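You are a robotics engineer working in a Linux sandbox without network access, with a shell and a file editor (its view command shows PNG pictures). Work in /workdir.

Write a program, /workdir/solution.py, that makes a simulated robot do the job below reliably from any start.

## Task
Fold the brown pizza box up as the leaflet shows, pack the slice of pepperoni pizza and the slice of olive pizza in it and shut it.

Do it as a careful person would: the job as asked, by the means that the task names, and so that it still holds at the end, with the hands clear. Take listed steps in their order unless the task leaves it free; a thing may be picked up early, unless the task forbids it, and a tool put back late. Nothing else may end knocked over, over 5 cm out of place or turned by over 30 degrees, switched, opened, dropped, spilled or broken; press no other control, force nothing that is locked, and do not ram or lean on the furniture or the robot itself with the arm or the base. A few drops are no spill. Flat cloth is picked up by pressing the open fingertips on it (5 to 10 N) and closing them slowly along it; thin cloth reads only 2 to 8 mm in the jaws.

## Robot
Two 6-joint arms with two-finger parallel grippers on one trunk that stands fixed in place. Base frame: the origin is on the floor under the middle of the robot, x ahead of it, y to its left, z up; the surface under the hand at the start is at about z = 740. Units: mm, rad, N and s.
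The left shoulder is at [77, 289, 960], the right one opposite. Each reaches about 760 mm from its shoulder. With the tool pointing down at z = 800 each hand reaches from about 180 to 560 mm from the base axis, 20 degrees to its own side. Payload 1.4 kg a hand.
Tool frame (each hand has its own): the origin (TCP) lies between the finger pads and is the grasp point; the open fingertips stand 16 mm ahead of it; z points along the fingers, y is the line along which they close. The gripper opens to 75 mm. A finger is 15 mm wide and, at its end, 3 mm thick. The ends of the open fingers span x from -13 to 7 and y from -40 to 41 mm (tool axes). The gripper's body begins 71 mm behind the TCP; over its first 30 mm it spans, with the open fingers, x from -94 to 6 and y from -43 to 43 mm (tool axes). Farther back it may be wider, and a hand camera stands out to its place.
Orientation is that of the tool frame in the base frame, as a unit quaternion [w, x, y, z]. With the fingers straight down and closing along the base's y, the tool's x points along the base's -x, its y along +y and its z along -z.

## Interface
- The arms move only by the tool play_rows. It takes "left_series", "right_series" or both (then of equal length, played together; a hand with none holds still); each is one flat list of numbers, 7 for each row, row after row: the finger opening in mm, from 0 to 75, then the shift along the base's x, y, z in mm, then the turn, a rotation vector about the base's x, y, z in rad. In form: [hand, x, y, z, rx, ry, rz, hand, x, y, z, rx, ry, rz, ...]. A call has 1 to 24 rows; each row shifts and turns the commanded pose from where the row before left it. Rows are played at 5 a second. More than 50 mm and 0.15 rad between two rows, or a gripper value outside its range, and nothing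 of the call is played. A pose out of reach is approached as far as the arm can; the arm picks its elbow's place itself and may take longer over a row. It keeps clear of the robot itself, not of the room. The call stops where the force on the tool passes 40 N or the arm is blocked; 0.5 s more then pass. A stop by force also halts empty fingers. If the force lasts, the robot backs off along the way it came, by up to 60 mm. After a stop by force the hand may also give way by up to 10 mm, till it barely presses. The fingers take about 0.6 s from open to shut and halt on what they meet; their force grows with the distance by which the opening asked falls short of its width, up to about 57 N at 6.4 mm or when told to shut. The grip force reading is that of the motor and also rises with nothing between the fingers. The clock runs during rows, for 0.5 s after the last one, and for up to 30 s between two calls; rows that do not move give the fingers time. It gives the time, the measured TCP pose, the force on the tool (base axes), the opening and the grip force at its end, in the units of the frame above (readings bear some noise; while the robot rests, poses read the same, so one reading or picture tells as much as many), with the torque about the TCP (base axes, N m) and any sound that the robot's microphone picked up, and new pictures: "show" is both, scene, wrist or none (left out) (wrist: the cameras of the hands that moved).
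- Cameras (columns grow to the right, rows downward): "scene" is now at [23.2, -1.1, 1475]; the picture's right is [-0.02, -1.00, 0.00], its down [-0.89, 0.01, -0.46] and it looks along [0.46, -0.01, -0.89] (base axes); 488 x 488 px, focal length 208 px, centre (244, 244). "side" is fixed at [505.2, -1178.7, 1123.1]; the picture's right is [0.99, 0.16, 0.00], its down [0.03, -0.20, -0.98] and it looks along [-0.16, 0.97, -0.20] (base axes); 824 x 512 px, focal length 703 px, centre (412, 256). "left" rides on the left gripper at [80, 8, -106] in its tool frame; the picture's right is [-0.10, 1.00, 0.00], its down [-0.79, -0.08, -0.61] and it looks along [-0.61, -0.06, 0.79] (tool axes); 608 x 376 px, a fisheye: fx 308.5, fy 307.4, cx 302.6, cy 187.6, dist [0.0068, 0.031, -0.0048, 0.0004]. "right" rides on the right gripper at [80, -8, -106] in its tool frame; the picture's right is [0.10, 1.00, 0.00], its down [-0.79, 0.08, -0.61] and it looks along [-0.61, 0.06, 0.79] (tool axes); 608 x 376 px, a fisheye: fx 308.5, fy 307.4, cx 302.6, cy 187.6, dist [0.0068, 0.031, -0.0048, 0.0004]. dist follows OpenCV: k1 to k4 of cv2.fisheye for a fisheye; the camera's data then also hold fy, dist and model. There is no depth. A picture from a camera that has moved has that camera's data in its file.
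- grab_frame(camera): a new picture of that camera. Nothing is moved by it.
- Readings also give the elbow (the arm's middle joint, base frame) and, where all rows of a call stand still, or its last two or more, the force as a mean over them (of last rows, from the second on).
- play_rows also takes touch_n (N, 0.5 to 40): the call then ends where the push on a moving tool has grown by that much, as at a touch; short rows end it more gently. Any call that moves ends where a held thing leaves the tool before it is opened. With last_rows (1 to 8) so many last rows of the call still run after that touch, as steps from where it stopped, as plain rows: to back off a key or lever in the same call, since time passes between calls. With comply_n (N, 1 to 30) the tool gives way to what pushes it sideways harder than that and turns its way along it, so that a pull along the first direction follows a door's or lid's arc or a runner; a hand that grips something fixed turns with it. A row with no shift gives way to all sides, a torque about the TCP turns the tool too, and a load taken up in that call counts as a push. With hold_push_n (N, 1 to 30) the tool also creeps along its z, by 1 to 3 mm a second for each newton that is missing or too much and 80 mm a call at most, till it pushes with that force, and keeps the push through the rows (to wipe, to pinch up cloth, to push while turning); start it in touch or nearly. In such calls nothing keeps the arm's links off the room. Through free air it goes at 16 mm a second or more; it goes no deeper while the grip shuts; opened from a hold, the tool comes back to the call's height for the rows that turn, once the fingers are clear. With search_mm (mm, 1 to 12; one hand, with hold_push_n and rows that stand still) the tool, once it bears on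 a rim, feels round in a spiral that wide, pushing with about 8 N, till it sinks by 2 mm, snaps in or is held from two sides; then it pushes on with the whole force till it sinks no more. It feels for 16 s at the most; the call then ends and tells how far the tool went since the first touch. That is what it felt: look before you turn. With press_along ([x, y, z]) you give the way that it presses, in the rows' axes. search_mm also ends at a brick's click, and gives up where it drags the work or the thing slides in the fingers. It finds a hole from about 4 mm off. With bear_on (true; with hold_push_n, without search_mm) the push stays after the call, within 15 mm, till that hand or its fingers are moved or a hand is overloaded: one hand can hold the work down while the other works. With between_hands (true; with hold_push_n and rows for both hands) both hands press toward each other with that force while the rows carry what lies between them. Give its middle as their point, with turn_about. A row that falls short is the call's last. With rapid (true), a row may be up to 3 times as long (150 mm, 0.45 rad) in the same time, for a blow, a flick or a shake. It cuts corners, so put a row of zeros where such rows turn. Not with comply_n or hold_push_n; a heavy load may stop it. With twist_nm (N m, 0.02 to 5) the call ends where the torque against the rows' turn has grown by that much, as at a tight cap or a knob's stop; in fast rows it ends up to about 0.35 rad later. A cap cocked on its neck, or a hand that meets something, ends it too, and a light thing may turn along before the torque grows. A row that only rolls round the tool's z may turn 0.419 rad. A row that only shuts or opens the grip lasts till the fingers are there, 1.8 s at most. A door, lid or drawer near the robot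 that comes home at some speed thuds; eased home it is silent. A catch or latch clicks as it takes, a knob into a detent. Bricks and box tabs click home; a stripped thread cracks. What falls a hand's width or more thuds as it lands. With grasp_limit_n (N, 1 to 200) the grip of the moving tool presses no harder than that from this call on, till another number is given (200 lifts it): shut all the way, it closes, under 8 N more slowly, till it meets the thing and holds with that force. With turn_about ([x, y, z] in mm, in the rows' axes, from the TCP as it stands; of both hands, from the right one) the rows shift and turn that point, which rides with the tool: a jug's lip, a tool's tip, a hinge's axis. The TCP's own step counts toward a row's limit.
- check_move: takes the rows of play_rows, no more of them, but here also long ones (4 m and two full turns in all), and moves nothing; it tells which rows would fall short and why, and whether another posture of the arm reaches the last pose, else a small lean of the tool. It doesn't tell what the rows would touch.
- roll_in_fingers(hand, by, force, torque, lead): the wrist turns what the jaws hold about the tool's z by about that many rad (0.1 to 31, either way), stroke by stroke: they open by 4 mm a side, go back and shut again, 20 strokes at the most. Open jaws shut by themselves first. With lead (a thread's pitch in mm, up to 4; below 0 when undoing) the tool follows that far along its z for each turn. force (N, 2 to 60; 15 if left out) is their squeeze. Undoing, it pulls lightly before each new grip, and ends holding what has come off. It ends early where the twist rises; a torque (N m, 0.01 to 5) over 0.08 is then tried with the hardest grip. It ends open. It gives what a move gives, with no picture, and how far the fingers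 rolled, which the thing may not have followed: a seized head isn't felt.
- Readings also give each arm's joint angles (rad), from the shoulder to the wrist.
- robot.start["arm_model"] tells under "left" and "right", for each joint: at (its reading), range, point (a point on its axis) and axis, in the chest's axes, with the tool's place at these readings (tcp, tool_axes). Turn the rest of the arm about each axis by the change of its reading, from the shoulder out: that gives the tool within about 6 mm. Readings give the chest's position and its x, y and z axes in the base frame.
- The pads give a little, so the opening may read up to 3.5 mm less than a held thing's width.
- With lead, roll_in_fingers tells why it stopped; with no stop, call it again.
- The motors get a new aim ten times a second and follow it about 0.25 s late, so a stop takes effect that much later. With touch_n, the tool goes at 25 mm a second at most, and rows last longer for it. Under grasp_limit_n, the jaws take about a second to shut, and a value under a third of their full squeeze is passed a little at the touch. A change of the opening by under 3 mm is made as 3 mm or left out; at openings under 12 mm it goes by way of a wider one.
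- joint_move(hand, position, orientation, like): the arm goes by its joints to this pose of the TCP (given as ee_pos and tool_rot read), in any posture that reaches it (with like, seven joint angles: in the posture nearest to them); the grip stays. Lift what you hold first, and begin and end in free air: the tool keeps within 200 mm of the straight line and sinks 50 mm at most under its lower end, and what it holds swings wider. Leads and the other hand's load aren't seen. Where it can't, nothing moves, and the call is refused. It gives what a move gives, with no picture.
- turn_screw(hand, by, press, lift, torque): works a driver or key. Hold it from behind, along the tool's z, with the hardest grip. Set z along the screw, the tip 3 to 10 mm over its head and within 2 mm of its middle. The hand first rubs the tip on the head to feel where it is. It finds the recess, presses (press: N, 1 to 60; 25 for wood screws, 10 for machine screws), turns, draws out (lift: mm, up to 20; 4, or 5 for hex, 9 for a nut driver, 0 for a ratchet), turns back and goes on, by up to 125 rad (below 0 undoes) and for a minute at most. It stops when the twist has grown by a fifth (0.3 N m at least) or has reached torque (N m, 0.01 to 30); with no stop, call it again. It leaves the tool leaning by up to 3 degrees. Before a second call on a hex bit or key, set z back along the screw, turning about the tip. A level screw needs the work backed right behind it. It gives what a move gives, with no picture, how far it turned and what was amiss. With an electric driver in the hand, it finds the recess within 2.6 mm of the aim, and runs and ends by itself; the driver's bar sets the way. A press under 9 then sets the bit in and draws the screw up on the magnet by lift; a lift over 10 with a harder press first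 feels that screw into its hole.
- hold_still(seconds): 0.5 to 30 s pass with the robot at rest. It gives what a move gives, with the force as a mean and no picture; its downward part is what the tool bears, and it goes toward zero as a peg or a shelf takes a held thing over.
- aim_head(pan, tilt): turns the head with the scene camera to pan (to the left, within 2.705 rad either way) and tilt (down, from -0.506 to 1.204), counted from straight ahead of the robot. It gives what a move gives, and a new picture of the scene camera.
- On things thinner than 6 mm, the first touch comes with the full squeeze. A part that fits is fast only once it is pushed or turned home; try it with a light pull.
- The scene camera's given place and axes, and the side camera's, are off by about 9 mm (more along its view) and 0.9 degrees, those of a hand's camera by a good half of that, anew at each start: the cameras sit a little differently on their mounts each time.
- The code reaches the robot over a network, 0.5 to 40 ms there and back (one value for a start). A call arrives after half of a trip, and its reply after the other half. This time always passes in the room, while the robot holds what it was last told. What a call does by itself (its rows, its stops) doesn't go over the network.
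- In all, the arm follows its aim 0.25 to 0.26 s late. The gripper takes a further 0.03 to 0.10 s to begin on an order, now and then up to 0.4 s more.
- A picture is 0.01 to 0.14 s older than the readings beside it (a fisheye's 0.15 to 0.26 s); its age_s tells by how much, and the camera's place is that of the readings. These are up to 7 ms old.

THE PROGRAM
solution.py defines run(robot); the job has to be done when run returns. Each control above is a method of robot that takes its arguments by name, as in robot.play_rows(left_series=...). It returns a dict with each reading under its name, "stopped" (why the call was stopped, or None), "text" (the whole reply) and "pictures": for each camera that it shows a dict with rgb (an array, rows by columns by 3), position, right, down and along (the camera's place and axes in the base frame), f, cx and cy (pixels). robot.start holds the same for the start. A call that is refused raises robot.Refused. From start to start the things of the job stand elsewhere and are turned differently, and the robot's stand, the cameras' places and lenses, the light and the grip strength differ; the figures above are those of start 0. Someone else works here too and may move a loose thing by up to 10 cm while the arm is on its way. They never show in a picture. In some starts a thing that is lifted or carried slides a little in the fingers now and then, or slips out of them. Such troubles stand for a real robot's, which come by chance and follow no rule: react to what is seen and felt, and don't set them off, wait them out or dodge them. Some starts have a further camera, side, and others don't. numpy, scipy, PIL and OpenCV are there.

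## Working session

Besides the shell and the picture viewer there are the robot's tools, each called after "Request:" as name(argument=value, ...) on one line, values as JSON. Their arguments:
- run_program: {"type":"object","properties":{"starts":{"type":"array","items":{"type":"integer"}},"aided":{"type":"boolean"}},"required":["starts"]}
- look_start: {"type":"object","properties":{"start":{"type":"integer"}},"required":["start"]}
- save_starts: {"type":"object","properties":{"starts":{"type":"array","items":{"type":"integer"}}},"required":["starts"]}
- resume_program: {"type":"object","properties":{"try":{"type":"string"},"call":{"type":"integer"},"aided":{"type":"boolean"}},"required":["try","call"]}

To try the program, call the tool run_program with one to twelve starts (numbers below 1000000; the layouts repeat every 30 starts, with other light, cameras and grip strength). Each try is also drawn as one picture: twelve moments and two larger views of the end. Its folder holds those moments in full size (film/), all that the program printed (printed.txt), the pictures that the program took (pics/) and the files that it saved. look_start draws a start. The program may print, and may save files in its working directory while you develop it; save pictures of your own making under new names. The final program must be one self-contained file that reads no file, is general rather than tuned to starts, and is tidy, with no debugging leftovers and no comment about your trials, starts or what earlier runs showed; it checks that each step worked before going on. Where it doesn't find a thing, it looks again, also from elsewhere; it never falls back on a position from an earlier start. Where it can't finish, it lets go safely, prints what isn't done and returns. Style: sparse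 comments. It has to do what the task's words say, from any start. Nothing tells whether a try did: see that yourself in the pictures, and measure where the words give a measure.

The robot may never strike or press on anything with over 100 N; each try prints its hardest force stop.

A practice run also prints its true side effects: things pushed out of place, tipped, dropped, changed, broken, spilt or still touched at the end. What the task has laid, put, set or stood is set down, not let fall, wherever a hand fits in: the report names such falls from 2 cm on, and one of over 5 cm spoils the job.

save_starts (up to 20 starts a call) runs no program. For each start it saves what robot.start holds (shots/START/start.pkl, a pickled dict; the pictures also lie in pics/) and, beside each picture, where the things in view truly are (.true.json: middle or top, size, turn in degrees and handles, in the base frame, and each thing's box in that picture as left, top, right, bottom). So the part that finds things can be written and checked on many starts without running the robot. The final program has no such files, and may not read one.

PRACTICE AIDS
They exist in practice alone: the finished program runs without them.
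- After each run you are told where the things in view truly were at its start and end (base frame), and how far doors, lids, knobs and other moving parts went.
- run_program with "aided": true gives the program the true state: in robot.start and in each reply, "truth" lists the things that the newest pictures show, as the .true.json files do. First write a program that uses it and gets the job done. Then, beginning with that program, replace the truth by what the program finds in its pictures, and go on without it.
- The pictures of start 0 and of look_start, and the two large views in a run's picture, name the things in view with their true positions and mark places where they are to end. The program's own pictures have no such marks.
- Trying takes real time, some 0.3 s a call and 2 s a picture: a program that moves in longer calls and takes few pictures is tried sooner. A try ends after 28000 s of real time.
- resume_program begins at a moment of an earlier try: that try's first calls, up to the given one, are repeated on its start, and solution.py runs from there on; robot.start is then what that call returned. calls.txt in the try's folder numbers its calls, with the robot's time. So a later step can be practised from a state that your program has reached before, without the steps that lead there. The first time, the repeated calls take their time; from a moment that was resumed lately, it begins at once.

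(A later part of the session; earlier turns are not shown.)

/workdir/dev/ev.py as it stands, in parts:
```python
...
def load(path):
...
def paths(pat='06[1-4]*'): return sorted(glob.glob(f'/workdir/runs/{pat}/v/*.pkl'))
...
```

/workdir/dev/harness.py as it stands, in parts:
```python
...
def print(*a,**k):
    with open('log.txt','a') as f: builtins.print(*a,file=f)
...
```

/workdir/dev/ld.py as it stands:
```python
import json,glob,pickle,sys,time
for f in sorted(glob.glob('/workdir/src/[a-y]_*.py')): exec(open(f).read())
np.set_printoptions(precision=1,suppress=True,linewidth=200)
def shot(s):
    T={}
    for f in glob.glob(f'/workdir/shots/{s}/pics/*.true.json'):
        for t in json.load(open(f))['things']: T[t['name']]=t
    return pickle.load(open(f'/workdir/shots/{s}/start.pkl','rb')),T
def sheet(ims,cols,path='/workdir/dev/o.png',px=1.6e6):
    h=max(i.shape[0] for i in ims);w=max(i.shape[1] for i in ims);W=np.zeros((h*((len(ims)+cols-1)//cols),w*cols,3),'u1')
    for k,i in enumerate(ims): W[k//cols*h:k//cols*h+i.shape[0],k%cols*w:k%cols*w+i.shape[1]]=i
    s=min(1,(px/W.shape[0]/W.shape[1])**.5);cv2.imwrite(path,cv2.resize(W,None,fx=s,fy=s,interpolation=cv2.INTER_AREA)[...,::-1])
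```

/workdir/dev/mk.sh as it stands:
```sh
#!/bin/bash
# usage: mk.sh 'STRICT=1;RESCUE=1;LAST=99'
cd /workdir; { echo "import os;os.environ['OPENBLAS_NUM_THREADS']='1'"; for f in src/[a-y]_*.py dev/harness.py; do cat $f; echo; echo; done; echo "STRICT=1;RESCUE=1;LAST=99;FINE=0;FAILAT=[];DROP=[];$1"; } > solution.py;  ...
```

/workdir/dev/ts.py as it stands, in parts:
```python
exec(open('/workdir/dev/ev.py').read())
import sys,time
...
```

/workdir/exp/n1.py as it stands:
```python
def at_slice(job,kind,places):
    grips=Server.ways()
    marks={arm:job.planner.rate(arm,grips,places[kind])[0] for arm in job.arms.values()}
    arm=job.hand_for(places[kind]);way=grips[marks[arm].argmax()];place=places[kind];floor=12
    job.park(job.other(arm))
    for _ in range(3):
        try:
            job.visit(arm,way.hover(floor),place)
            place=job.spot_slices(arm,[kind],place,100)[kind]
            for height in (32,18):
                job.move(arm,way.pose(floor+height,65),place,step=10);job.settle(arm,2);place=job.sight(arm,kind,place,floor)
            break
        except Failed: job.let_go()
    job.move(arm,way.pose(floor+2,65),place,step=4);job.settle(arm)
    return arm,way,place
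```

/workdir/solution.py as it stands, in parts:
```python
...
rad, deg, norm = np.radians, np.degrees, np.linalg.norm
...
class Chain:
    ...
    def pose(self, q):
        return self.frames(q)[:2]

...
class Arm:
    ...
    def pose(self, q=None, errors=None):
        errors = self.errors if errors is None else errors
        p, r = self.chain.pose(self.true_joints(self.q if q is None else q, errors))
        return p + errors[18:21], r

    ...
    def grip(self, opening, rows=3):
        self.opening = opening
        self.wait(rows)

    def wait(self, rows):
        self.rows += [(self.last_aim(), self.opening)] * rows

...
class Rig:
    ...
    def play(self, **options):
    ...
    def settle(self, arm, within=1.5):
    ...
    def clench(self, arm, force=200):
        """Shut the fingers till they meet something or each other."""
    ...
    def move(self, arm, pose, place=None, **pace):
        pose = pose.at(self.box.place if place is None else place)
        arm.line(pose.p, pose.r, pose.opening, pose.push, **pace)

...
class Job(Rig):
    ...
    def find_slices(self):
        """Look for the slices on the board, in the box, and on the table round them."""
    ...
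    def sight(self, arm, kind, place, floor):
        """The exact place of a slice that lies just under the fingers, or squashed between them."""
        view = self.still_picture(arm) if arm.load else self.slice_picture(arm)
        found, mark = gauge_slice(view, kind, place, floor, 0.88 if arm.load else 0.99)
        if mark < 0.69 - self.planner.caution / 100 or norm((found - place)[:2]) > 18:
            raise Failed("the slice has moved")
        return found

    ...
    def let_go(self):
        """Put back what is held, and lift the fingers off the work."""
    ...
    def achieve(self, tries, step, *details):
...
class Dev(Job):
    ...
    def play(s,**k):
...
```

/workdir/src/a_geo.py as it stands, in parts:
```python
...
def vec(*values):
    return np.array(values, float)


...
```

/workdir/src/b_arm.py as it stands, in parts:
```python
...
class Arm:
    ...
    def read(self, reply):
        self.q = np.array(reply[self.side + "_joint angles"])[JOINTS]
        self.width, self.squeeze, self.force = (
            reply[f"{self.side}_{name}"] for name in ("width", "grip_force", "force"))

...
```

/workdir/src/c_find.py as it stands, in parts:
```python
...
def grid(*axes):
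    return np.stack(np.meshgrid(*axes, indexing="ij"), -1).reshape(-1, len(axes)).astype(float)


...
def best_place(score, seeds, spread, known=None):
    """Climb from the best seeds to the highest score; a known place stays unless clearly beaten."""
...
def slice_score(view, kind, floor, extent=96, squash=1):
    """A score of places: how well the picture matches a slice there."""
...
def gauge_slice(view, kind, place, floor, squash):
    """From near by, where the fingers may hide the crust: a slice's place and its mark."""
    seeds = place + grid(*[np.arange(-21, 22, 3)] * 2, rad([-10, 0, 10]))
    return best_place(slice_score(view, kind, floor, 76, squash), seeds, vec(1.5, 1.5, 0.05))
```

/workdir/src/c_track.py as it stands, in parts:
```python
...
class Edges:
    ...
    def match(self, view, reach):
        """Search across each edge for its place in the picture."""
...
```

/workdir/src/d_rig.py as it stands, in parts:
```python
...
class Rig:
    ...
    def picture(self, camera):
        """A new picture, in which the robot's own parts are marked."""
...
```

Request:
run_program(starts=[223,230,227,111], aided=true)

```text
start 223: the program ran to its end; ended at 476 s after 382 calls; force stops 0; side effects: pizza pepperoni broken; picture: runs/113_start223/film.png
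truly, at the start (base frame, mm): brown pizza box middle [407.0, 174.0, 741.0], turned 21.0 degrees; slice of pepperoni pizza middle [371.0, -225.0, 761.0], turned -85.0 degrees; brown pizza box inside top [406.0, 176.0, 743.0], turned 21.0 degrees; slice of olive pizza middle [342.0, -122.0, 761.0], turned 97.0 degrees; wooden serving board middle [357.0, -174.0, 746.0], turned 15.0 degrees; brown pizza box left front ear middle [347.0, 25.0, 741.0], turned to -0.0 degrees (shut 90.0, open 0.0); brown pizza box left side middle [304.0, 134.0, 741.0], turned to 0.0 degrees (shut 90.0, open 0.0); brown pizza box left back ear middle [262.0, 241.0, 741.0], turned to 0.0 degrees (shut 90.0, open 0.0); brown pizza box inner wall middle [469.0, 16.0, 741.0], turned to 0.0 degrees (shut 90.0, open 0.0); brown pizza box back wall middle [364.0, 282.0, 741.0], turned to -0.0 degrees (shut 90.0, open 0.0); brown pizza box wall top middle [459.0, 41.0, 741.0], turned to -0.0 degrees (shut 90.0, open 0.0); brown pizza box front wall middle [449.0, 67.0, 741.0], turned to -0.0 degrees (shut 90.0, open 0.0); brown pizza box left lid wing middle [229.0, 351.0, 741.0], turned to 0.0 degrees (shut 90.0, open 0.0); brown pizza box lid middle [324.0, 385.0, 741.0], turned to 0.0 degrees (shut 90.0, open 0.0); brown pizza box right side middle [510.0, 215.0, 741.0], turned to 0.0 degrees (shut 90.0, open 0.0); brown pizza box right back ear middle [467.0, 322.0, 741.0], turned to 0.0 degrees (shut 90.0, open 0.0)
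truly, at the end (base frame, mm): brown pizza box middle [407.0, 174.0, 741.0], turned 21.0 degrees; slice of pepperoni pizza middle [350.0, -231.0, 761.0], turned -76.0 degrees; brown pizza box inside top [406.0, 176.0, 743.0], turned 21.0 degrees; slice of olive pizza middle [342.0, -122.0, 761.0], turned 97.0 degrees; brown pizza box lid flap middle [285.0, 483.0, 741.0], turned to 0.0 degrees (shut 90.0, open 0.0); brown pizza box left lid wing middle [229.0, 351.0, 741.0], turned to 0.0 degrees (shut 90.0, open 0.0); brown pizza box lid middle [324.0, 385.0, 741.0], turned to 0.0 degrees (shut 90.0, open 0.0); brown pizza box right lid wing middle [416.0, 425.0, 741.0], turned to 0.0 degrees (shut 90.0, open 0.0); brown pizza box back wall middle [364.0, 282.0, 741.0], turned to -0.0 degrees (shut 90.0, open 0.0); brown pizza box left back ear middle [262.0, 241.0, 741.0], turned to 0.0 degrees (shut 90.0, open 0.0); brown pizza box right back ear middle [467.0, 322.0, 741.0], turned to 0.0 degrees (shut 90.0, open 0.0); wooden serving board middle [357.0, -174.0, 746.0], turned 15.0 degrees; brown pizza box left side middle [304.0, 134.0, 741.0], turned to 0.0 degrees (shut 90.0, open 0.0)
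truly, parts that move: brown pizza box left front ear turns from 90 (shut) to 0 (open) degrees: -0 at the start, -0 to -0 on the way, -0 at the end; brown pizza box left side turns from 90 (shut) to 0 (open) degrees: 0 at the start, 0 to 0 on the way, 0 at the end; brown pizza box left back ear turns from 90 (shut) to 0 (open) degrees: 0 at the start, 0 to 0 on the way, 0 at the end; brown pizza box inner wall turns from 90 (shut) to 0 (open) degrees: 0 at the start, 0 to 0 on the way, 0 at the end; brown pizza box back wall turns from 90 (shut) to 0 (open) degrees: -0 at the start, -0 to -0 on the way, -0 at the end; brown pizza box wall top turns from 90 (shut) to 0 (open) degrees: -0 at the start, -0 to -0 on the way, -0 at the end; brown pizza box front wall turns from 90 (shut) to 0 (open) degrees: -0 at the start, -0 to -0 on the way, -0 at the end; brown pizza box left lid wing turns from 90 (shut) to 0 (open) degrees: 0 at the start, 0 to 0 on the way, 0 at the end

start 230: the program ran to its end; ended at 729 s after 628 calls; force stops 0; side effects: pizza pepperoni broken; pizza olive broken; picture: runs/113_start230/film.png
truly, at the start (base frame, mm): brown pizza box middle [428.0, 278.0, 741.0], turned 24.0 degrees; slice of pepperoni pizza middle [537.0, -174.0, 761.0], turned -100.0 degrees; brown pizza box inside top [427.0, 279.0, 743.0], turned 24.0 degrees; slice of olive pizza middle [535.0, -67.0, 761.0], turned 82.0 degrees; brown pizza box left side middle [326.0, 233.0, 741.0], turned to 0.0 degrees (shut 90.0, open 0.0); brown pizza box left back ear middle [280.0, 339.0, 741.0], turned to 0.0 degrees (shut 90.0, open 0.0); brown pizza box left front ear middle [374.0, 126.0, 741.0], turned to -0.0 degrees (shut 90.0, open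 0.0); brown pizza box back wall middle [381.0, 384.0, 741.0], turned to -0.0 degrees (shut 90.0, open 0.0); brown pizza box front wall middle [474.0, 172.0, 741.0], turned to -0.0 degrees (shut 90.0, open 0.0); brown pizza box wall top middle [485.0, 147.0, 741.0], turned to -0.0 degrees (shut 90.0, open 0.0); brown pizza box inner wall middle [496.0, 122.0, 741.0], turned to 0.0 degrees (shut 90.0, open 0.0); brown pizza box left lid wing middle [243.0, 447.0, 741.0], turned to 0.0 degrees (shut 90.0, open 0.0); brown pizza box right side middle [529.0, 322.0, 741.0], turned to 0.0 degrees (shut 90.0, open 0.0); brown pizza box lid middle [336.0, 485.0, 741.0], turned to 0.0 degrees (shut 90.0, open 0.0); brown pizza box right back ear middle [482.0, 428.0, 741.0], turned to 0.0 degrees (shut 90.0, open 0.0); brown pizza box right front ear middle [576.0, 215.0, 741.0], turned to -0.0 degrees (shut 90.0, open 0.0)
truly, at the end (base frame, mm): brown pizza box middle [428.0, 278.0, 741.0], turned 24.0 degrees; slice of pepperoni pizza middle [536.0, -157.0, 761.0], turned -82.0 degrees; brown pizza box inside top [427.0, 279.0, 743.0], turned 24.0 degrees; slice of olive pizza middle [535.0, -39.0, 761.0], turned 93.0 degrees; wooden serving board middle [538.0, -120.0, 746.0], turned 1.0 degrees; brown pizza box inner wall middle [496.0, 122.0, 741.0], turned to 0.0 degrees (shut 90.0, open 0.0); brown pizza box wall top middle [485.0, 147.0, 741.0], turned to -0.0 degrees (shut 90.0, open 0.0); brown pizza box front wall middle [474.0, 172.0, 741.0], turned to -0.0 degrees (shut 90.0, open 0.0); brown pizza box left lid wing middle [243.0, 447.0, 741.0], turned to 0.0 degrees (shut 90.0, open 0.0); brown pizza box left front ear middle [374.0, 126.0, 741.0], turned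 to -0.0 degrees (shut 90.0, open 0.0); brown pizza box lid middle [336.0, 485.0, 741.0], turned to 0.0 degrees (shut 90.0, open 0.0); brown pizza box right front ear middle [576.0, 215.0, 741.0], turned to -0.0 degrees (shut 90.0, open 0.0); brown pizza box lid flap middle [294.0, 582.0, 741.0], turned to 0.0 degrees (shut 90.0, open 0.0); brown pizza box left back ear middle [280.0, 339.0, 741.0], turned to 0.0 degrees (shut 90.0, open 0.0); brown pizza box back wall middle [381.0, 384.0, 741.0], turned to -0.0 degrees (shut 90.0, open 0.0); brown pizza box right lid wing middle [427.0, 528.0, 741.0], turned to 0.0 degrees (shut 90.0, open 0.0)
truly, parts that move: brown pizza box left side turns from 90 (shut) to 0 (open) degrees: 0 at the start, 0 to 0 on the way, 0 at the end; brown pizza box left back ear turns from 90 (shut) to 0 (open) degrees: 0 at the start, 0 to 0 on the way, 0 at the end; brown pizza box left front ear turns from 90 (shut) to 0 (open) degrees: -0 at the start, -0 to -0 on the way, -0 at the end; brown pizza box back wall turns from 90 (shut) to 0 (open) degrees: -0 at the start, -0 to -0 on the way, -0 at the end; brown pizza box front wall turns from 90 (shut) to 0 (open) degrees: -0 at the start, -0 to -0 on the way, -0 at the end; brown pizza box wall top turns from 90 (shut) to 0 (open) degrees: -0 at the start, -0 to -0 on the way, -0 at the end; brown pizza box inner wall turns from 90 (shut) to 0 (open) degrees: 0 at the start, 0 to 0 on the way, 0 at the end; brown pizza box left lid wing turns from 90 (shut) to 0 (open) degrees: 0 at the start, 0 to 0 on the way, 0 at the end

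start 227: the program ran to its end; ended at 818 s after 690 calls; force stops 0; side effects: pizza pepperoni broken; pizza olive broken; picture: runs/113_start227/film.png
truly, at the start (base frame, mm): brown pizza box middle [309.0, 186.0, 741.0], turned -5.0 degrees; slice of pepperoni pizza middle [401.0, -115.0, 761.0], turned 64.0 degrees; brown pizza box inside top [309.0, 188.0, 743.0], turned -5.0 degrees; slice of olive pizza middle [374.0, -219.0, 761.0], turned -114.0 degrees; brown pizza box right side middle [420.0, 176.0, 741.0], turned to 0.0 degrees (shut 90.0, open 0.0); brown pizza box inner wall middle [294.0, 16.0, 741.0], turned to 0.0 degrees (shut 90.0, open 0.0); brown pizza box back wall middle [319.0, 301.0, 741.0], turned to -0.0 degrees (shut 90.0, open 0.0); wooden serving board middle [388.0, -167.0, 746.0], turned 164.0 degrees; brown pizza box wall top middle [297.0, 43.0, 741.0], turned to -0.0 degrees (shut 90.0, open 0.0); brown pizza box right back ear middle [429.0, 291.0, 741.0], turned to 0.0 degrees (shut 90.0, open 0.0); brown pizza box front wall middle [299.0, 71.0, 741.0], turned to -0.0 degrees (shut 90.0, open 0.0); brown pizza box left side middle [199.0, 196.0, 741.0], turned to 0.0 degrees (shut 90.0, open 0.0); brown pizza box right front ear middle [409.0, 59.0, 741.0], turned to -0.0 degrees (shut 90.0, open 0.0); brown pizza box left back ear middle [209.0, 310.0, 741.0], turned to 0.0 degrees (shut 90.0, open 0.0); brown pizza box left front ear middle [189.0, 79.0, 741.0], turned to -0.0 degrees (shut 90.0, open 0.0); brown pizza box lid middle [329.0, 411.0, 741.0], turned to 0.0 degrees (shut 90.0, open 0.0)
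truly, at the end (base frame, mm): brown pizza box middle [309.0, 186.0, 741.0], turned -5.0 degrees; slice of pepperoni pizza middle [416.0, -112.0, 761.0], turned 73.0 degrees; brown pizza box inside top [309.0, 188.0, 743.0], turned -5.0 degrees; slice of olive pizza middle [355.0, -213.0, 761.0], turned -109.0 degrees; wooden serving board middle [388.0, -167.0, 746.0], turned 164.0 degrees; brown pizza box left lid wing middle [229.0, 423.0, 741.0], turned to 0.0 degrees (shut 90.0, open 0.0); brown pizza box inner wall middle [294.0, 16.0, 741.0], turned to 0.0 degrees (shut 90.0, open 0.0); brown pizza box lid flap middle [338.0, 517.0, 741.0], turned to 0.0 degrees (shut 90.0, open 0.0); brown pizza box lid middle [329.0, 411.0, 741.0], turned to 0.0 degrees (shut 90.0, open 0.0); brown pizza box wall top middle [297.0, 43.0, 741.0], turned to -0.0 degrees (shut 90.0, open 0.0); brown pizza box right front ear middle [409.0, 59.0, 741.0], turned to -0.0 degrees (shut 90.0, open 0.0); brown pizza box left back ear middle [209.0, 310.0, 741.0], turned to 0.0 degrees (shut 90.0, open 0.0); brown pizza box front wall middle [299.0, 71.0, 741.0], turned to -0.0 degrees (shut 90.0, open 0.0); brown pizza box back wall middle [319.0, 301.0, 741.0], turned to -0.0 degrees (shut 90.0, open 0.0); brown pizza box right lid wing middle [430.0, 406.0, 741.0], turned to 0.0 degrees (shut 90.0, open 0.0); brown pizza box left front ear middle [189.0, 79.0, 741.0], turned to -0.0 degrees (shut 90.0, open 0.0)
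truly, parts that move: brown pizza box right side turns from 90 (shut) to 0 (open) degrees: 0 at the start, 0 to 0 on the way, 0 at the end; brown pizza box inner wall turns from 90 (shut) to 0 (open) degrees: 0 at the start, 0 to 0 on the way, 0 at the end; brown pizza box back wall turns from 90 (shut) to 0 (open) degrees: -0 at the start, -0 to -0 on the way, -0 at the end; brown pizza box wall top turns from 90 (shut) to 0 (open) degrees: -0 at the start, -0 to -0 on the way, -0 at the end; brown pizza box right back ear turns from 90 (shut) to 0 (open) degrees: 0 at the start, 0 to 0 on the way, 0 at the end; brown pizza box front wall turns from 90 (shut) to 0 (open) degrees: -0 at the start, -0 to -0 on the way, -0 at the end; brown pizza box left side turns from 90 (shut) to 0 (open) degrees: 0 at the start, 0 to 0 on the way, 0 at the end; brown pizza box right front ear turns from 90 (shut) to 0 (open) degrees: -0 at the start, -0 to -0 on the way, -0 at the end

start 111: the program ran to its end; ended at 228 s after 158 calls; force stops 0; side effects: pizza pepperoni broken; picture: runs/113_start111/film.png
truly, at the start (base frame, mm): brown pizza box middle [496.0, 246.0, 741.0], turned -15.0 degrees; slice of pepperoni pizza middle [424.0, -86.0, 761.0], turned 162.0 degrees; brown pizza box inside top [497.0, 248.0, 743.0], turned -15.0 degrees; slice of olive pizza middle [530.0, -100.0, 761.0], turned -16.0 degrees; brown pizza box left lid wing middle [458.0, 494.0, 741.0], turned to 0.0 degrees (shut 90.0, open 0.0); brown pizza box left back ear middle [419.0, 386.0, 741.0], turned to 0.0 degrees (shut 90.0, open 0.0); brown pizza box lid middle [554.0, 465.0, 741.0], turned to 0.0 degrees (shut 90.0, open 0.0); brown pizza box lid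 flap middle [582.0, 567.0, 741.0], turned to 0.0 degrees (shut 90.0, open 0.0); brown pizza box left side middle [389.0, 275.0, 741.0], turned to 0.0 degrees (shut 90.0, open 0.0); brown pizza box back wall middle [526.0, 358.0, 741.0], turned to -0.0 degrees (shut 90.0, open 0.0); wooden serving board middle [477.0, -93.0, 746.0], turned -98.0 degrees
truly, at the end (base frame, mm): brown pizza box middle [496.0, 246.0, 741.0], turned -15.0 degrees; slice of pepperoni pizza middle [426.0, -79.0, 761.0], turned 159.0 degrees; brown pizza box inside top [497.0, 248.0, 743.0], turned -15.0 degrees; slice of olive pizza middle [530.0, -100.0, 761.0], turned -16.0 degrees; brown pizza box left back ear middle [419.0, 386.0, 741.0], turned to 0.0 degrees (shut 90.0, open 0.0); brown pizza box left lid wing middle [458.0, 494.0, 741.0], turned to 0.0 degrees (shut 90.0, open 0.0); brown pizza box left side middle [389.0, 275.0, 741.0], turned to 0.0 degrees (shut 90.0, open 0.0); brown pizza box back wall middle [526.0, 358.0, 741.0], turned to -0.0 degrees (shut 90.0, open 0.0); brown pizza box lid middle [554.0, 465.0, 741.0], turned to 0.0 degrees (shut 90.0, open 0.0); brown pizza box left front ear middle [359.0, 161.0, 741.0], turned to -0.0 degrees (shut 90.0, open 0.0); brown pizza box lid flap middle [582.0, 567.0, 741.0], turned to 0.0 degrees (shut 90.0, open 0.0)
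truly, parts that move: brown pizza box left lid wing turns from 90 (shut) to 0 (open) degrees: 0 at the start, 0 to 0 on the way, 0 at the end; brown pizza box left back ear turns from 90 (shut) to 0 (open) degrees: 0 at the start, 0 to 0 on the way, 0 at the end; brown pizza box lid turns from 90 (shut) to 0 (open) degrees: 0 at the start, 0 to 0 on the way, 0 at the end; brown pizza box lid flap turns from 90 (shut) to 0 (open) degrees: 0 at the start, 0 to 0 on the way, 0 at the end; brown pizza box left side turns from 90 (shut) to 0 (open) degrees: 0 at the start, 0 to 0 on the way, 0 at the end; brown pizza box back wall turns from 90 (shut) to 0 (open) degrees: -0 at the start, -0 to -0 on the way, -0 at the end; brown pizza box left front ear turns from 90 (shut) to 0 (open) degrees: -0 at the start, -0 to -0 on the way, -0 at the end; brown pizza box front wall turns from 90 (shut) to 0 (open) degrees: -0 at the start, -0 to -0 on the way, -0 at the end
```

```bash
cd /workdir; for r in runs/113*; do echo $r; grep "^T\|^END\|FAILED" $r/log.txt | cut -c1-260; grep -c "held thing" $r/log.txt; done
```

```text
runs/113_start111
T p f0 40/5.1 42/2.7 36/8.3 35/7.8 29/13.2 34/2.8 32/3.5
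END 156 KeyError('pepperoni') ['exp:2937', 'at_slice:2923']
13
runs/113_start223
T p f180 45/3.4 45/2.8 44/3.5 44/3.0 44/5.0 46/4.1 46/4.2 42/2.6 41/3.6 42/3.7 41/5.4 42/4.3 43/3.2 43/3.7 43/4.5 42/4.1 44/3.1 39/2.4 39/3.4 38/4.2 35/3.3 34/4.3 34/4.3
END 380 KeyError('pepperoni') ['exp:2937', 'at_slice:2923']
41
runs/113_start227
T p f0 40/3.9 40/4.0 40/3.9 40/5.5 41/3.0 41/4.1 41/3.6 41/0.4 37/4.8 38/5.4 39/2.6 39/3.4 39/3.7 39/3.9 38/4.4 34/5.8 35/4.7 34/5.6 34/6.7 36/3.8 36/4.4 36/2.9 35/4.7 32/3.9
T o f180 46/3.9 44/5.6 47/3.6 47/3.5 47/3.8 50/0.3 46/4.2 43/3.8 43/4.7 44/2.9 45/2.9 44/4.2 44/4.1 43/5.9 46/3.5 43/3.2 43/4.4 44/3.3 45/3.2 44/3.7 46/2.6 44/5.6 46/3.9 43/3.3
82
runs/113_start230
T p f180 37/1.9 30/1.5 30/1.2 28/0.2 28/0.0 28/0.0 28/0.1 52/4.4 54/3.0 53/2.6 55/1.7 51/3.1 53/2.9 52/4.3 53/3.4 52/3.5 50/4.2 52/3.0 53/2.6 54/2.4 52/4.9 52/4.7 45/14.9 52/3.6
T o f0 26/10.3 26/7.9 27/1.2 27/1.8 30/0.3 29/0.2 29/0.1 27/3.2 29/2.0 28/0.3 28/0.9 27/0.7 30/0.7 30/0.0 29/0.3 29/3.2 28/2.7 28/1.2 26/3.1 26/3.3 30/0.4 30/0.6 29/0.4 29/0.5
25
```

```bash
cd /workdir && grep -h "heard" runs/113*/log.txt | head; cat > dev/dent.py <<'P'
import sys;exec(open('/workdir/dev/ev.py').read())
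for pat in sys.argv[1:]:
  for p in paths(pat):
    rec=pickle.load(open(p,'rb'))
    if 'gauge' not in rec: continue
    kind,place,floor=rec['gauge']
    run=p[:p.index('/v/')]
    try: job,v,rec=load(p)
    except Exception as e: print(p,e);continue
    v=job.picture(rec['cam'])
    R=[(gauge_slice(v,kind,place,floor,s)[1],s) for s in np.arange(0.7,1.07,0.03)]
    m,s=np.array(R).T;i=int(np.clip(m.argmax(),2,len(m)-3));c=np.polyfit(s[i-2:i+3],m[i-2:i+3],2)
    print(rec['id'],kind[0],f'floor {floor:.0f} w{job.arms[rec["cam"]].width:.0f} sq {-c[1]/2/c[0]:.3f} mark {m.max():.2f}')
P
export OMP_NUM_THREADS=1; (python3 dev/dent.py 113_start227 113_start223 > /tmp/a.txt) & python3 dev/dent.py 111_start223 104_start223 104_start230 > /tmp/b.txt; wait; cat /tmp/a.txt /tmp/b.txt
```

```text
113:227:60 p floor 12 w64 sq 1.001 mark 0.94
113:227:64 p floor 12 w64 sq 1.012 mark 0.94
113:227:147 p floor 12 w64 sq 1.017 mark 0.94
113:227:150 p floor 12 w64 sq 1.025 mark 0.94
113:227:246 p floor 12 w64 sq 0.916 mark 0.94
113:227:251 p floor 12 w64 sq 0.927 mark 0.93
113:227:359 p floor 12 w64 sq 0.806 mark 0.94
113:227:363 p floor 12 w64 sq 0.809 mark 0.93
113:227:387 o floor 12 w67 sq 1.009 mark 0.92
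113:227:390 o floor 12 w67 sq 1.021 mark 0.92
113:227:467 o floor 12 w64 sq 0.949 mark 0.92
113:227:471 o floor 12 w64 sq 0.955 mark 0.91
113:227:572 o floor 12 w64 sq 0.939 mark 0.91
113:227:575 o floor 12 w64 sq 0.946 mark 0.90
113:227:672 o floor 12 w64 sq 0.927 mark 0.91
113:227:675 o floor 12 w64 sq 0.938 mark 0.92
113:223:61 p floor 12 w64 sq 0.972 mark 0.92
113:223:65 p floor 12 w64 sq 0.987 mark 0.92
113:223:157 p floor 12 w64 sq 0.917 mark 0.92
113:223:163 p floor 12 w64 sq 0.918 mark 0.92
113:223:263 p floor 12 w67 sq 0.922 mark 0.92
113:223:267 p floor 12 w67 sq 0.929 mark 0.92
111:223:584 o floor 12 w64 sq 0.984 mark 0.80
111:223:600 o floor 12 w64 sq 0.993 mark 0.89
111:223:604 o floor 12 w64 sq 1.008 mark 0.88
111:223:626 o floor 31 w36 sq 0.814 mark 0.81
111:223:632 o floor 80 w36 sq 0.817 mark 0.79
111:223:676 p floor 12 w64 sq 0.983 mark 0.93
111:223:682 p floor 12 w64 sq 0.996 mark 0.92
111:223:692 p floor 34 w46 sq 0.866 mark 0.91
111:223:698 p floor 82 w46 sq 0.863 mark 0.91
104:223:582 o floor 12 w64 sq 0.983 mark 0.81
104:223:598 o floor 12 w64 sq 0.990 mark 0.89
104:223:603 o floor 12 w64 sq 0.996 mark 0.90
104:223:612 o floor 32 w43 sq 0.880 mark 0.88
104:223:618 o floor 78 w43 sq 0.893 mark 0.86
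104:223:664 p floor 12 w67 sq 0.975 mark 0.92
104:223:670 p floor 12 w67 sq 0.990 mark 0.93
104:223:681 p floor 31 w40 sq 0.760 mark 0.91
104:223:688 p floor 79 w40 sq 0.763 mark 0.91
104:230:860 o floor 12 w64 sq 0.987 mark 0.88
104:230:863 o floor 12 w64 sq 0.995 mark 0.88
104:230:901 p floor 12 w64 sq 0.973 mark 0.93
104:230:905 p floor 12 w64 sq 0.993 mark 0.92
```

```bash
cd /workdir && cat > dev/dent2.py <<'P'
import sys;exec(open('/workdir/dev/ev.py').read())
for pat in sys.argv[1:]:
 for run in sorted(glob.glob(f'/workdir/runs/{pat}')):
  S={}
  for l in open(run+'/log.txt'):
    m=re.match(r'  S(\d+) (pepperoni|olive) \[(.*?)\] ([\d.]+)',l)
    if m and float(m[4])>0.7: S.setdefault(m[2],[]).append((int(m[1]),np.array(m[3].split(),float)/vec(1,1,57.3)))
  o=run.split('/')[-1]
  for kind,L in S.items():
    o+=' '+kind[0]
    for (n,place),floor in ((L[0],12),(L[-1],2.8)):
      job,v,rec=load(f'{run}/v/{n:04d}.pkl');v=job.picture(rec['cam'])
      R=[(best_place(slice_score(v,kind,floor,96,s),place+grid([-2,0,2],[-2,0,2],[0]),vec(1.5,1.5,.05))[1],s) for s in np.arange(0.79,1.1,0.03)]
      m,s=np.array(R).T;i=int(np.clip(m.argmax(),2,len(m)-3));c=np.polyfit(s[i-2:i+3],m[i-2:i+3],2)
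      o+=f' {-c[1]/2/c[0]:.2f}'
  if S: print(o)
P
export OMP_NUM_THREADS=1; (python3 dev/dent2.py '092*' > /tmp/a.txt) & python3 dev/dent2.py '104*' '111*' > /tmp/b.txt; wait; cat /tmp/a.txt /tmp/b.txt
```

```text
092_start110 o 0.98 0.99 p 0.96 0.97
092_start111 p 0.95 0.95 o 0.96 0.99
092_start112 p 0.95 0.96 o 0.98 0.99
092_start113 p 0.96 0.96 o 0.97 0.99
092_start114 p 0.91 0.95 o 0.98 0.99
092_start115 p 0.97 0.97 o 0.99 0.99
092_start116 p 0.94 0.97 o 0.97 1.00
092_start117 p 0.95 0.96 o 0.99 0.98
092_start118 p 0.96 0.96 o 0.97 0.98
092_start119 p 0.97 0.97 o 0.98 0.99
092_start129 p 0.97 0.98 o 0.99 0.99
092_start131 p 0.97 0.97 o 0.99 0.98
104_start223 p 0.95 0.90 o 0.97 1.00
104_start226 p 0.93 0.98 o 0.98 1.00
104_start227 p 0.96 0.95 o 0.99 0.98
104_start229 p 0.95 0.98 o 0.97 1.00
104_start230 p 0.95 0.94 o 0.97 0.99
104_start231 p 0.95 0.96 o 0.96 0.99
104_start232 p 0.96 0.96 o 0.97 1.00
111_start223 p 0.94 0.98 o 0.97 0.94
```

```bash
cd /workdir && python3 - <<'P'
import pickle,numpy as np
W=pickle.load(open('/workdir/dev/worlds2.pkl','rb'))
for k in range(30):
    w=W[k];print(k,[int(min(np.hypot(s[0]-60,s[1]-300),np.hypot(s[0]-60,s[1]+300))) for s in w['slices']],end=' ')
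P
cat > exp/n4.py <<'P'
def squash(job,arm,kind,place):
    v=job.picture(arm.side);place=best_place(slice_score(v,kind,12,76,0.9),place+grid(*[np.arange(-12,13,3)]*2,rad([-8,0,8])),vec(1.5,1.5,.05))[0]
    m,s=np.array([(best_place(slice_score(v,kind,12,76,s),place[None],vec(1.5,1.5,.05))[1],s) for s in np.arange(0.7,1.09,0.03)]).T
    i=int(np.clip(m.argmax(),2,len(m)-3));c=np.polyfit(s[i-2:i+3],m[i-2:i+3],2);return -c[1]/2/c[0]
def exp(job):
    job.achieve(4,job.survey)
    places=job.find_slices()
    for kind in places:
        arm,way,place=at_slice(job,kind,places)
        for i in range(N):
            arm.grip(65);job.play(grasp_limit_n=200)
            if i%len(V)==0:
                job.move(arm,way.pose(30,65),place,step=10);job.settle(arm,2)
                try: place=job.sight(arm,kind,place,12)
                except Failed: job.let_go();places[kind]=place;arm,way,place=at_slice(job,kind,places)
                print(f'T {kind[0]} f{way.grip[0]:.0f} free {squash(job,arm,kind,place):.3f}')
                job.move(arm,way.pose(14,65),place,step=4);job.settle(arm)
            limit,floor,rows=V[(i+i//len(V))%len(V)];floor=floor and (51.5 if way.grip[0] else 45.5)-floor
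            arm.grip(62-i*0.77%3);job.play();n=job.robot.n
            if rows: arm.grip(floor,rows);job.play(grasp_limit_n=limit)
            else: job.clench(arm,limit)
            o=f'{arm.width:.1f} {arm.squeeze:.1f} {job.robot.n-n}'
            arm.wait(4);job.play()
            print(f'V {kind[0]} {way.grip[0]:.0f} {limit} {floor:.1f} {rows} {o} {arm.width:.1f} {arm.squeeze:.1f} {squash(job,arm,kind,place):.3f}')
        arm.grip(65);job.move(arm,way.pose(90,65),place,step=10);job.play()
P
dev/mk.sh 'STRICT=0;RESCUE=0;N=20;V=[(4,0,0),(2,0,16),(1.3,0,16),(4,5,16)]'; cat exp/n1.py exp/n4.py >> solution.py
```

```text
0 [282, 361] 1 [518, 456] 2 [518, 607] 3 [384, 341] 4 [252, 273] 5 [315, 319] 6 [411, 444] 7 [264, 359] 8 [375, 445] 9 [304, 201] 10 [508, 488] 11 [380, 435] 12 [288, 392] 13 [319, 333] 14 [369, 347] 15 [379, 482] 16 [618, 522] 17 [387, 324] 18 [507, 610] 19 [509, 484] 20 [493, 529] 21 [422, 510] 22 [447, 457] 23 [344, 444] 24 [471, 483] 25 [299, 330] 26 [460, 380] 27 [597, 490] 28 [399, 505] 29 [330, 426] 
```

Request:
run_program(starts=[223,227], aided=true)

```text
start 223: the program ran to its end; ended at 557 s after 384 calls; force stops 0; side effects: pizza olive broken; picture: runs/114_start223/film.png
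truly, at the start (base frame, mm): brown pizza box middle [407.0, 174.0, 741.0], turned 21.0 degrees; slice of pepperoni pizza middle [371.0, -225.0, 761.0], turned -85.0 degrees; brown pizza box inside top [406.0, 176.0, 743.0], turned 21.0 degrees; slice of olive pizza middle [342.0, -122.0, 761.0], turned 97.0 degrees; wooden serving board middle [357.0, -174.0, 746.0], turned 15.0 degrees; brown pizza box left front ear middle [347.0, 25.0, 741.0], turned to -0.0 degrees (shut 90.0, open 0.0); brown pizza box left side middle [304.0, 134.0, 741.0], turned to 0.0 degrees (shut 90.0, open 0.0); brown pizza box left back ear middle [262.0, 241.0, 741.0], turned to 0.0 degrees (shut 90.0, open 0.0); brown pizza box inner wall middle [469.0, 16.0, 741.0], turned to 0.0 degrees (shut 90.0, open 0.0); brown pizza box back wall middle [364.0, 282.0, 741.0], turned to -0.0 degrees (shut 90.0, open 0.0); brown pizza box wall top middle [459.0, 41.0, 741.0], turned to -0.0 degrees (shut 90.0, open 0.0); brown pizza box front wall middle [449.0, 67.0, 741.0], turned to -0.0 degrees (shut 90.0, open 0.0); brown pizza box left lid wing middle [229.0, 351.0, 741.0], turned to 0.0 degrees (shut 90.0, open 0.0); brown pizza box lid middle [324.0, 385.0, 741.0], turned to 0.0 degrees (shut 90.0, open 0.0); brown pizza box right side middle [510.0, 215.0, 741.0], turned to 0.0 degrees (shut 90.0, open 0.0); brown pizza box right back ear middle [467.0, 322.0, 741.0], turned to 0.0 degrees (shut 90.0, open 0.0)
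truly, at the end (base frame, mm): brown pizza box middle [407.0, 174.0, 741.0], turned 21.0 degrees; slice of pepperoni pizza middle [356.0, -229.0, 761.0], turned -85.0 degrees; brown pizza box inside top [406.0, 176.0, 743.0], turned 21.0 degrees; slice of olive pizza middle [346.0, -120.0, 761.0], turned 99.0 degrees; wooden serving board middle [357.0, -174.0, 746.0], turned 15.0 degrees; brown pizza box left front ear middle [347.0, 25.0, 741.0], turned to -0.0 degrees (shut 90.0, open 0.0); brown pizza box inner wall middle [469.0, 16.0, 741.0], turned to 0.0 degrees (shut 90.0, open 0.0); brown pizza box wall top middle [459.0, 41.0, 741.0], turned to -0.0 degrees (shut 90.0, open 0.0); brown pizza box front wall middle [449.0, 67.0, 741.0], turned to -0.0 degrees (shut 90.0, open 0.0); brown pizza box lid flap middle [285.0, 483.0, 741.0], turned to 0.0 degrees (shut 90.0, open 0.0); brown pizza box left lid wing middle [229.0, 351.0, 741.0], turned to 0.0 degrees (shut 90.0, open 0.0); brown pizza box lid middle [324.0, 385.0, 741.0], turned to 0.0 degrees (shut 90.0, open 0.0); brown pizza box left side middle [304.0, 134.0, 741.0], turned to 0.0 degrees (shut 90.0, open 0.0); brown pizza box right lid wing middle [416.0, 425.0, 741.0], turned to 0.0 degrees (shut 90.0, open 0.0); brown pizza box right front ear middle [553.0, 105.0, 741.0], turned to -0.0 degrees (shut 90.0, open 0.0); brown pizza box back wall middle [364.0, 282.0, 741.0], turned to -0.0 degrees (shut 90.0, open 0.0)
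truly, parts that move: brown pizza box left front ear turns from 90 (shut) to 0 (open) degrees: -0 at the start, -0 to -0 on the way, -0 at the end; brown pizza box left side turns from 90 (shut) to 0 (open) degrees: 0 at the start, 0 to 0 on the way, 0 at the end; brown pizza box left back ear turns from 90 (shut) to 0 (open) degrees: 0 at the start, 0 to 0 on the way, 0 at the end; brown pizza box inner wall turns from 90 (shut) to 0 (open) degrees: 0 at the start, 0 to 0 on the way, 0 at the end; brown pizza box back wall turns from 90 (shut) to 0 (open) degrees: -0 at the start, -0 to -0 on the way, -0 at the end; brown pizza box wall top turns from 90 (shut) to 0 (open) degrees: -0 at the start, -0 to -0 on the way, -0 at the end; brown pizza box front wall turns from 90 (shut) to 0 (open) degrees: -0 at the start, -0 to -0 on the way, -0 at the end; brown pizza box left lid wing turns from 90 (shut) to 0 (open) degrees: 0 at the start, 0 to 0 on the way, 0 at the end

start 227: the program ran to its end; ended at 571 s after 388 calls; force stops 0; side effects: pizza olive broken; picture: runs/114_start227/film.png
truly, at the start (base frame, mm): brown pizza box middle [309.0, 186.0, 741.0], turned -5.0 degrees; slice of pepperoni pizza middle [401.0, -115.0, 761.0], turned 64.0 degrees; brown pizza box inside top [309.0, 188.0, 743.0], turned -5.0 degrees; slice of olive pizza middle [374.0, -219.0, 761.0], turned -114.0 degrees; brown pizza box right side middle [420.0, 176.0, 741.0], turned to 0.0 degrees (shut 90.0, open 0.0); brown pizza box inner wall middle [294.0, 16.0, 741.0], turned to 0.0 degrees (shut 90.0, open 0.0); brown pizza box back wall middle [319.0, 301.0, 741.0], turned to -0.0 degrees (shut 90.0, open 0.0); wooden serving board middle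 [388.0, -167.0, 746.0], turned 164.0 degrees; brown pizza box wall top middle [297.0, 43.0, 741.0], turned to -0.0 degrees (shut 90.0, open 0.0); brown pizza box right back ear middle [429.0, 291.0, 741.0], turned to 0.0 degrees (shut 90.0, open 0.0); brown pizza box front wall middle [299.0, 71.0, 741.0], turned to -0.0 degrees (shut 90.0, open 0.0); brown pizza box left side middle [199.0, 196.0, 741.0], turned to 0.0 degrees (shut 90.0, open 0.0); brown pizza box right front ear middle [409.0, 59.0, 741.0], turned to -0.0 degrees (shut 90.0, open 0.0); brown pizza box left back ear middle [209.0, 310.0, 741.0], turned to 0.0 degrees (shut 90.0, open 0.0); brown pizza box left front ear middle [189.0, 79.0, 741.0], turned to -0.0 degrees (shut 90.0, open 0.0); brown pizza box lid middle [329.0, 411.0, 741.0], turned to 0.0 degrees (shut 90.0, open 0.0)
truly, at the end (base frame, mm): brown pizza box middle [309.0, 186.0, 741.0], turned -5.0 degrees; slice of pepperoni pizza middle [408.0, -110.0, 761.0], turned 64.0 degrees; brown pizza box inside top [309.0, 188.0, 743.0], turned -5.0 degrees; slice of olive pizza middle [363.0, -216.0, 761.0], turned -112.0 degrees; wooden serving board middle [388.0, -167.0, 746.0], turned 164.0 degrees; brown pizza box left lid wing middle [229.0, 423.0, 741.0], turned to 0.0 degrees (shut 90.0, open 0.0); brown pizza box inner wall middle [294.0, 16.0, 741.0], turned to 0.0 degrees (shut 90.0, open 0.0); brown pizza box lid flap middle [338.0, 517.0, 741.0], turned to 0.0 degrees (shut 90.0, open 0.0); brown pizza box lid middle [329.0, 411.0, 741.0], turned to 0.0 degrees (shut 90.0, open 0.0); brown pizza box wall top middle [297.0, 43.0, 741.0], turned to -0.0 degrees (shut 90.0, open 0.0); brown pizza box right front ear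 middle [409.0, 59.0, 741.0], turned to -0.0 degrees (shut 90.0, open 0.0); brown pizza box left back ear middle [209.0, 310.0, 741.0], turned to 0.0 degrees (shut 90.0, open 0.0); brown pizza box front wall middle [299.0, 71.0, 741.0], turned to -0.0 degrees (shut 90.0, open 0.0); brown pizza box back wall middle [319.0, 301.0, 741.0], turned to -0.0 degrees (shut 90.0, open 0.0); brown pizza box right lid wing middle [430.0, 406.0, 741.0], turned to 0.0 degrees (shut 90.0, open 0.0); brown pizza box left front ear middle [189.0, 79.0, 741.0], turned to -0.0 degrees (shut 90.0, open 0.0)
truly, parts that move: brown pizza box right side turns from 90 (shut) to 0 (open) degrees: 0 at the start, 0 to 0 on the way, 0 at the end; brown pizza box inner wall turns from 90 (shut) to 0 (open) degrees: 0 at the start, 0 to 0 on the way, 0 at the end; brown pizza box back wall turns from 90 (shut) to 0 (open) degrees: -0 at the start, -0 to -0 on the way, -0 at the end; brown pizza box wall top turns from 90 (shut) to 0 (open) degrees: -0 at the start, -0 to -0 on the way, -0 at the end; brown pizza box right back ear turns from 90 (shut) to 0 (open) degrees: 0 at the start, 0 to 0 on the way, 0 at the end; brown pizza box front wall turns from 90 (shut) to 0 (open) degrees: -0 at the start, -0 to -0 on the way, -0 at the end; brown pizza box left side turns from 90 (shut) to 0 (open) degrees: 0 at the start, 0 to 0 on the way, 0 at the end; brown pizza box right front ear turns from 90 (shut) to 0 (open) degrees: -0 at the start, -0 to -0 on the way, -0 at the end
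```

```bash
cd /workdir; for r in runs/114*; do echo $r; grep "^T\|^V\|^END\|FAILED" $r/log.txt | cut -c1-260; grep -c "held thing" $r/log.txt; done
```

```text
runs/114_start223
T p f180 free 0.964
V p 180 4 0.0 0 43.4 4.4 2 43.4 4.0 0.853
V p 180 2 0.0 16 44.0 3.4 1 44.0 3.4 0.860
V p 180 1.3 0.0 16 48.4 1.3 1 48.4 0.6 0.935
V p 180 4 46.5 16 46.8 2.0 4 46.8 2.0 0.892
T p f180 free 0.949
V p 180 2 0.0 16 43.2 3.8 1 43.2 3.6 0.842
V p 180 1.3 0.0 16 44.0 4.0 1 44.0 3.4 0.850
V p 180 4 46.5 16 45.0 3.6 4 45.0 3.0 0.861
V p 180 4 0.0 0 45.2 2.8 2 45.2 3.4 0.854
T p f180 free 0.947
V p 180 1.3 0.0 16 46.4 1.1 1 46.4 1.1 0.907
V p 180 4 46.5 16 46.8 0.9 1 46.8 0.6 0.909
V p 180 4 0.0 0 42.8 3.9 2 42.8 3.3 0.837
V p 180 2 0.0 16 43.6 4.0 1 43.6 3.7 0.840
T p f180 free 0.946
V p 180 4 46.5 16 45.8 1.1 4 45.8 1.1 0.900
V p 180 4 0.0 0 43.2 3.2 2 43.2 3.0 0.838
V p 180 2 0.0 16 44.8 2.1 1 44.8 1.6 0.863
V p 180 1.3 0.0 16 43.8 3.1 1 43.8 3.9 0.844
T p f180 free 0.948
V p 180 4 0.0 0 42.2 5.0 2 42.2 4.9 0.822
V p 180 2 0.0 16 45.8 2.1 1 45.8 3.1 0.878
V p 180 1.3 0.0 16 45.2 2.8 1 45.2 2.2 0.859
V p 180 4 46.5 16 47.0 2.1 4 47.0 1.7 0.874
T o f0 free 0.982
V o 0 4 0.0 0 38.8 5.8 3 38.8 5.8 0.846
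V o 0 2 0.0 16 40.8 3.5 1 40.8 3.6 0.882
V o 0 1.3 0.0 16 42.2 3.0 1 42.2 2.7 0.909
V o 0 4 40.5 16 41.6 2.9 1 41.6 2.8 0.892
T o f0 free 0.985
V o 0 2 0.0 16 39.6 4.0 1 39.6 4.3 0.864
V o 0 1.3 0.0 16 42.8 0.8 1 42.8 1.4 0.934
V o 0 4 40.5 16 39.6 4.2 4 39.4 4.1 0.861
V o 0 4 0.0 0 41.2 2.8 2 41.2 3.1 0.892
T o f0 free 0.986
V o 0 1.3 0.0 16 44.4 0.8 1 44.4 1.0 0.951
V o 0 4 40.5 16 40.6 3.5 4 40.6 3.4 0.871
V o 0 4 0.0 0 38.6 6.3 2 38.6 6.8 0.824
V o 0 2 0.0 16 40.4 4.9 1 40.4 5.0 0.852
T o f0 free 0.991
V o 0 4 40.5 16 39.8 4.1 4 39.8 4.2 0.856
V o 0 4 0.0 0 39.8 4.2 2 39.8 3.8 0.858
V o 0 2 0.0 16 41.6 2.9 1 41.6 3.0 0.883
V o 0 1.3 0.0 16 43.8 1.0 1 43.8 1.1 0.922
T o f0 free 0.979
V o 0 4 0.0 0 39.2 6.1 2 39.2 5.2 0.842
V o 0 2 0.0 16 43.6 1.3 1 43.6 1.5 0.930
V o 0 1.3 0.0 16 45.0 1.0 1 45.0 1.1 0.952
V o 0 4 40.5 16 40.6 2.2 4 40.6 2.3 0.849
8
runs/114_start227
T p f0 free 1.014
V p 0 4 0.0 0 39.2 4.9 2 39.2 4.6 0.884
V p 0 2 0.0 16 42.6 2.2 1 42.6 1.2 0.939
V p 0 1.3 0.0 16 42.8 0.9 1 42.8 1.4 0.960
V p 0 4 40.5 16 40.9 1.2 4 40.9 1.8 0.897
T p f0 free 0.961
V p 0 2 0.0 16 37.5 1.9 1 37.5 1.4 0.897
V p 0 1.3 0.0 16 37.5 2.0 1 37.5 1.6 0.899
V p 0 4 40.5 16 39.8 1.1 1 39.8 0.5 0.950
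V p 0 4 0.0 0 34.7 4.4 2 34.7 5.0 0.839
T p f0 free 0.954
V p 0 1.3 0.0 16 33.9 5.9 1 33.9 6.6 0.808
V p 0 4 40.5 16 40.0 0.6 1 40.0 0.7 0.929
V p 0 4 0.0 0 35.3 4.8 2 35.3 4.4 0.831
V p 0 2 0.0 16 38.9 1.5 1 38.9 1.8 0.891
T p f0 free 0.959
V p 0 4 40.5 16 40.0 0.8 4 40.0 1.0 0.914
V p 0 4 0.0 0 37.0 3.9 2 37.0 3.3 0.845
V p 0 2 0.0 16 37.5 3.5 1 37.5 2.7 0.854
V p 0 1.3 0.0 16 37.0 4.0 1 37.0 3.9 0.848
T p f0 free 0.958
V p 0 4 0.0 0 35.6 4.8 2 35.6 4.8 0.821
V p 0 2 0.0 16 35.8 4.2 1 35.8 5.0 0.823
V p 0 1.3 0.0 16 38.1 2.0 1 38.4 2.2 0.876
V p 0 4 40.5 16 38.9 1.9 4 38.9 2.4 0.890
T o f180 free 1.007
V o 180 4 0.0 0 46.2 3.6 2 46.2 3.7 0.892
V o 180 2 0.0 16 48.7 2.4 1 48.7 2.4 0.931
V o 180 1.3 0.0 16 47.0 4.0 1 47.0 3.9 0.896
V o 180 4 46.5 16 47.3 3.8 1 47.3 4.0 0.890
T o f180 free 1.007
V o 180 2 0.0 16 45.1 3.3 1 45.1 3.7 0.902
V o 180 1.3 0.0 16 49.3 1.1 1 49.3 1.2 0.970
V o 180 4 46.5 16 46.8 2.9 1 46.8 2.6 0.924
V o 180 4 0.0 0 47.6 2.5 2 47.6 2.3 0.928
T o f180 free 1.017
V o 180 1.3 0.0 16 48.7 1.7 1 48.7 1.3 0.970
V o 180 4 46.5 16 46.8 2.7 4 46.8 2.9 0.917
V o 180 4 0.0 0 46.5 2.2 2 46.5 3.0 0.911
V o 180 2 0.0 16 47.3 2.4 1 47.3 2.5 0.915
T o f180 free 1.018
V o 180 4 46.5 16 46.2 1.0 4 46.2 1.2 0.905
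V o 180 4 0.0 0 43.1 3.6 2 43.1 3.5 0.836
V o 180 2 0.0 16 43.4 3.4 1 43.4 3.4 0.839
V o 180 1.3 0.0 16 47.6 1.5 1 47.6 1.0 0.907
T o f180 free 0.955
V o 180 4 0.0 0 42.6 2.9 2 42.6 3.5 0.843
V o 180 2 0.0 16 45.1 2.0 1 45.1 2.5 0.877
V o 180 1.3 0.0 16 43.7 4.0 1 43.7 3.6 0.837
V o 180 4 46.5 16 46.8 0.8 4 46.8 1.4 0.881
6
```

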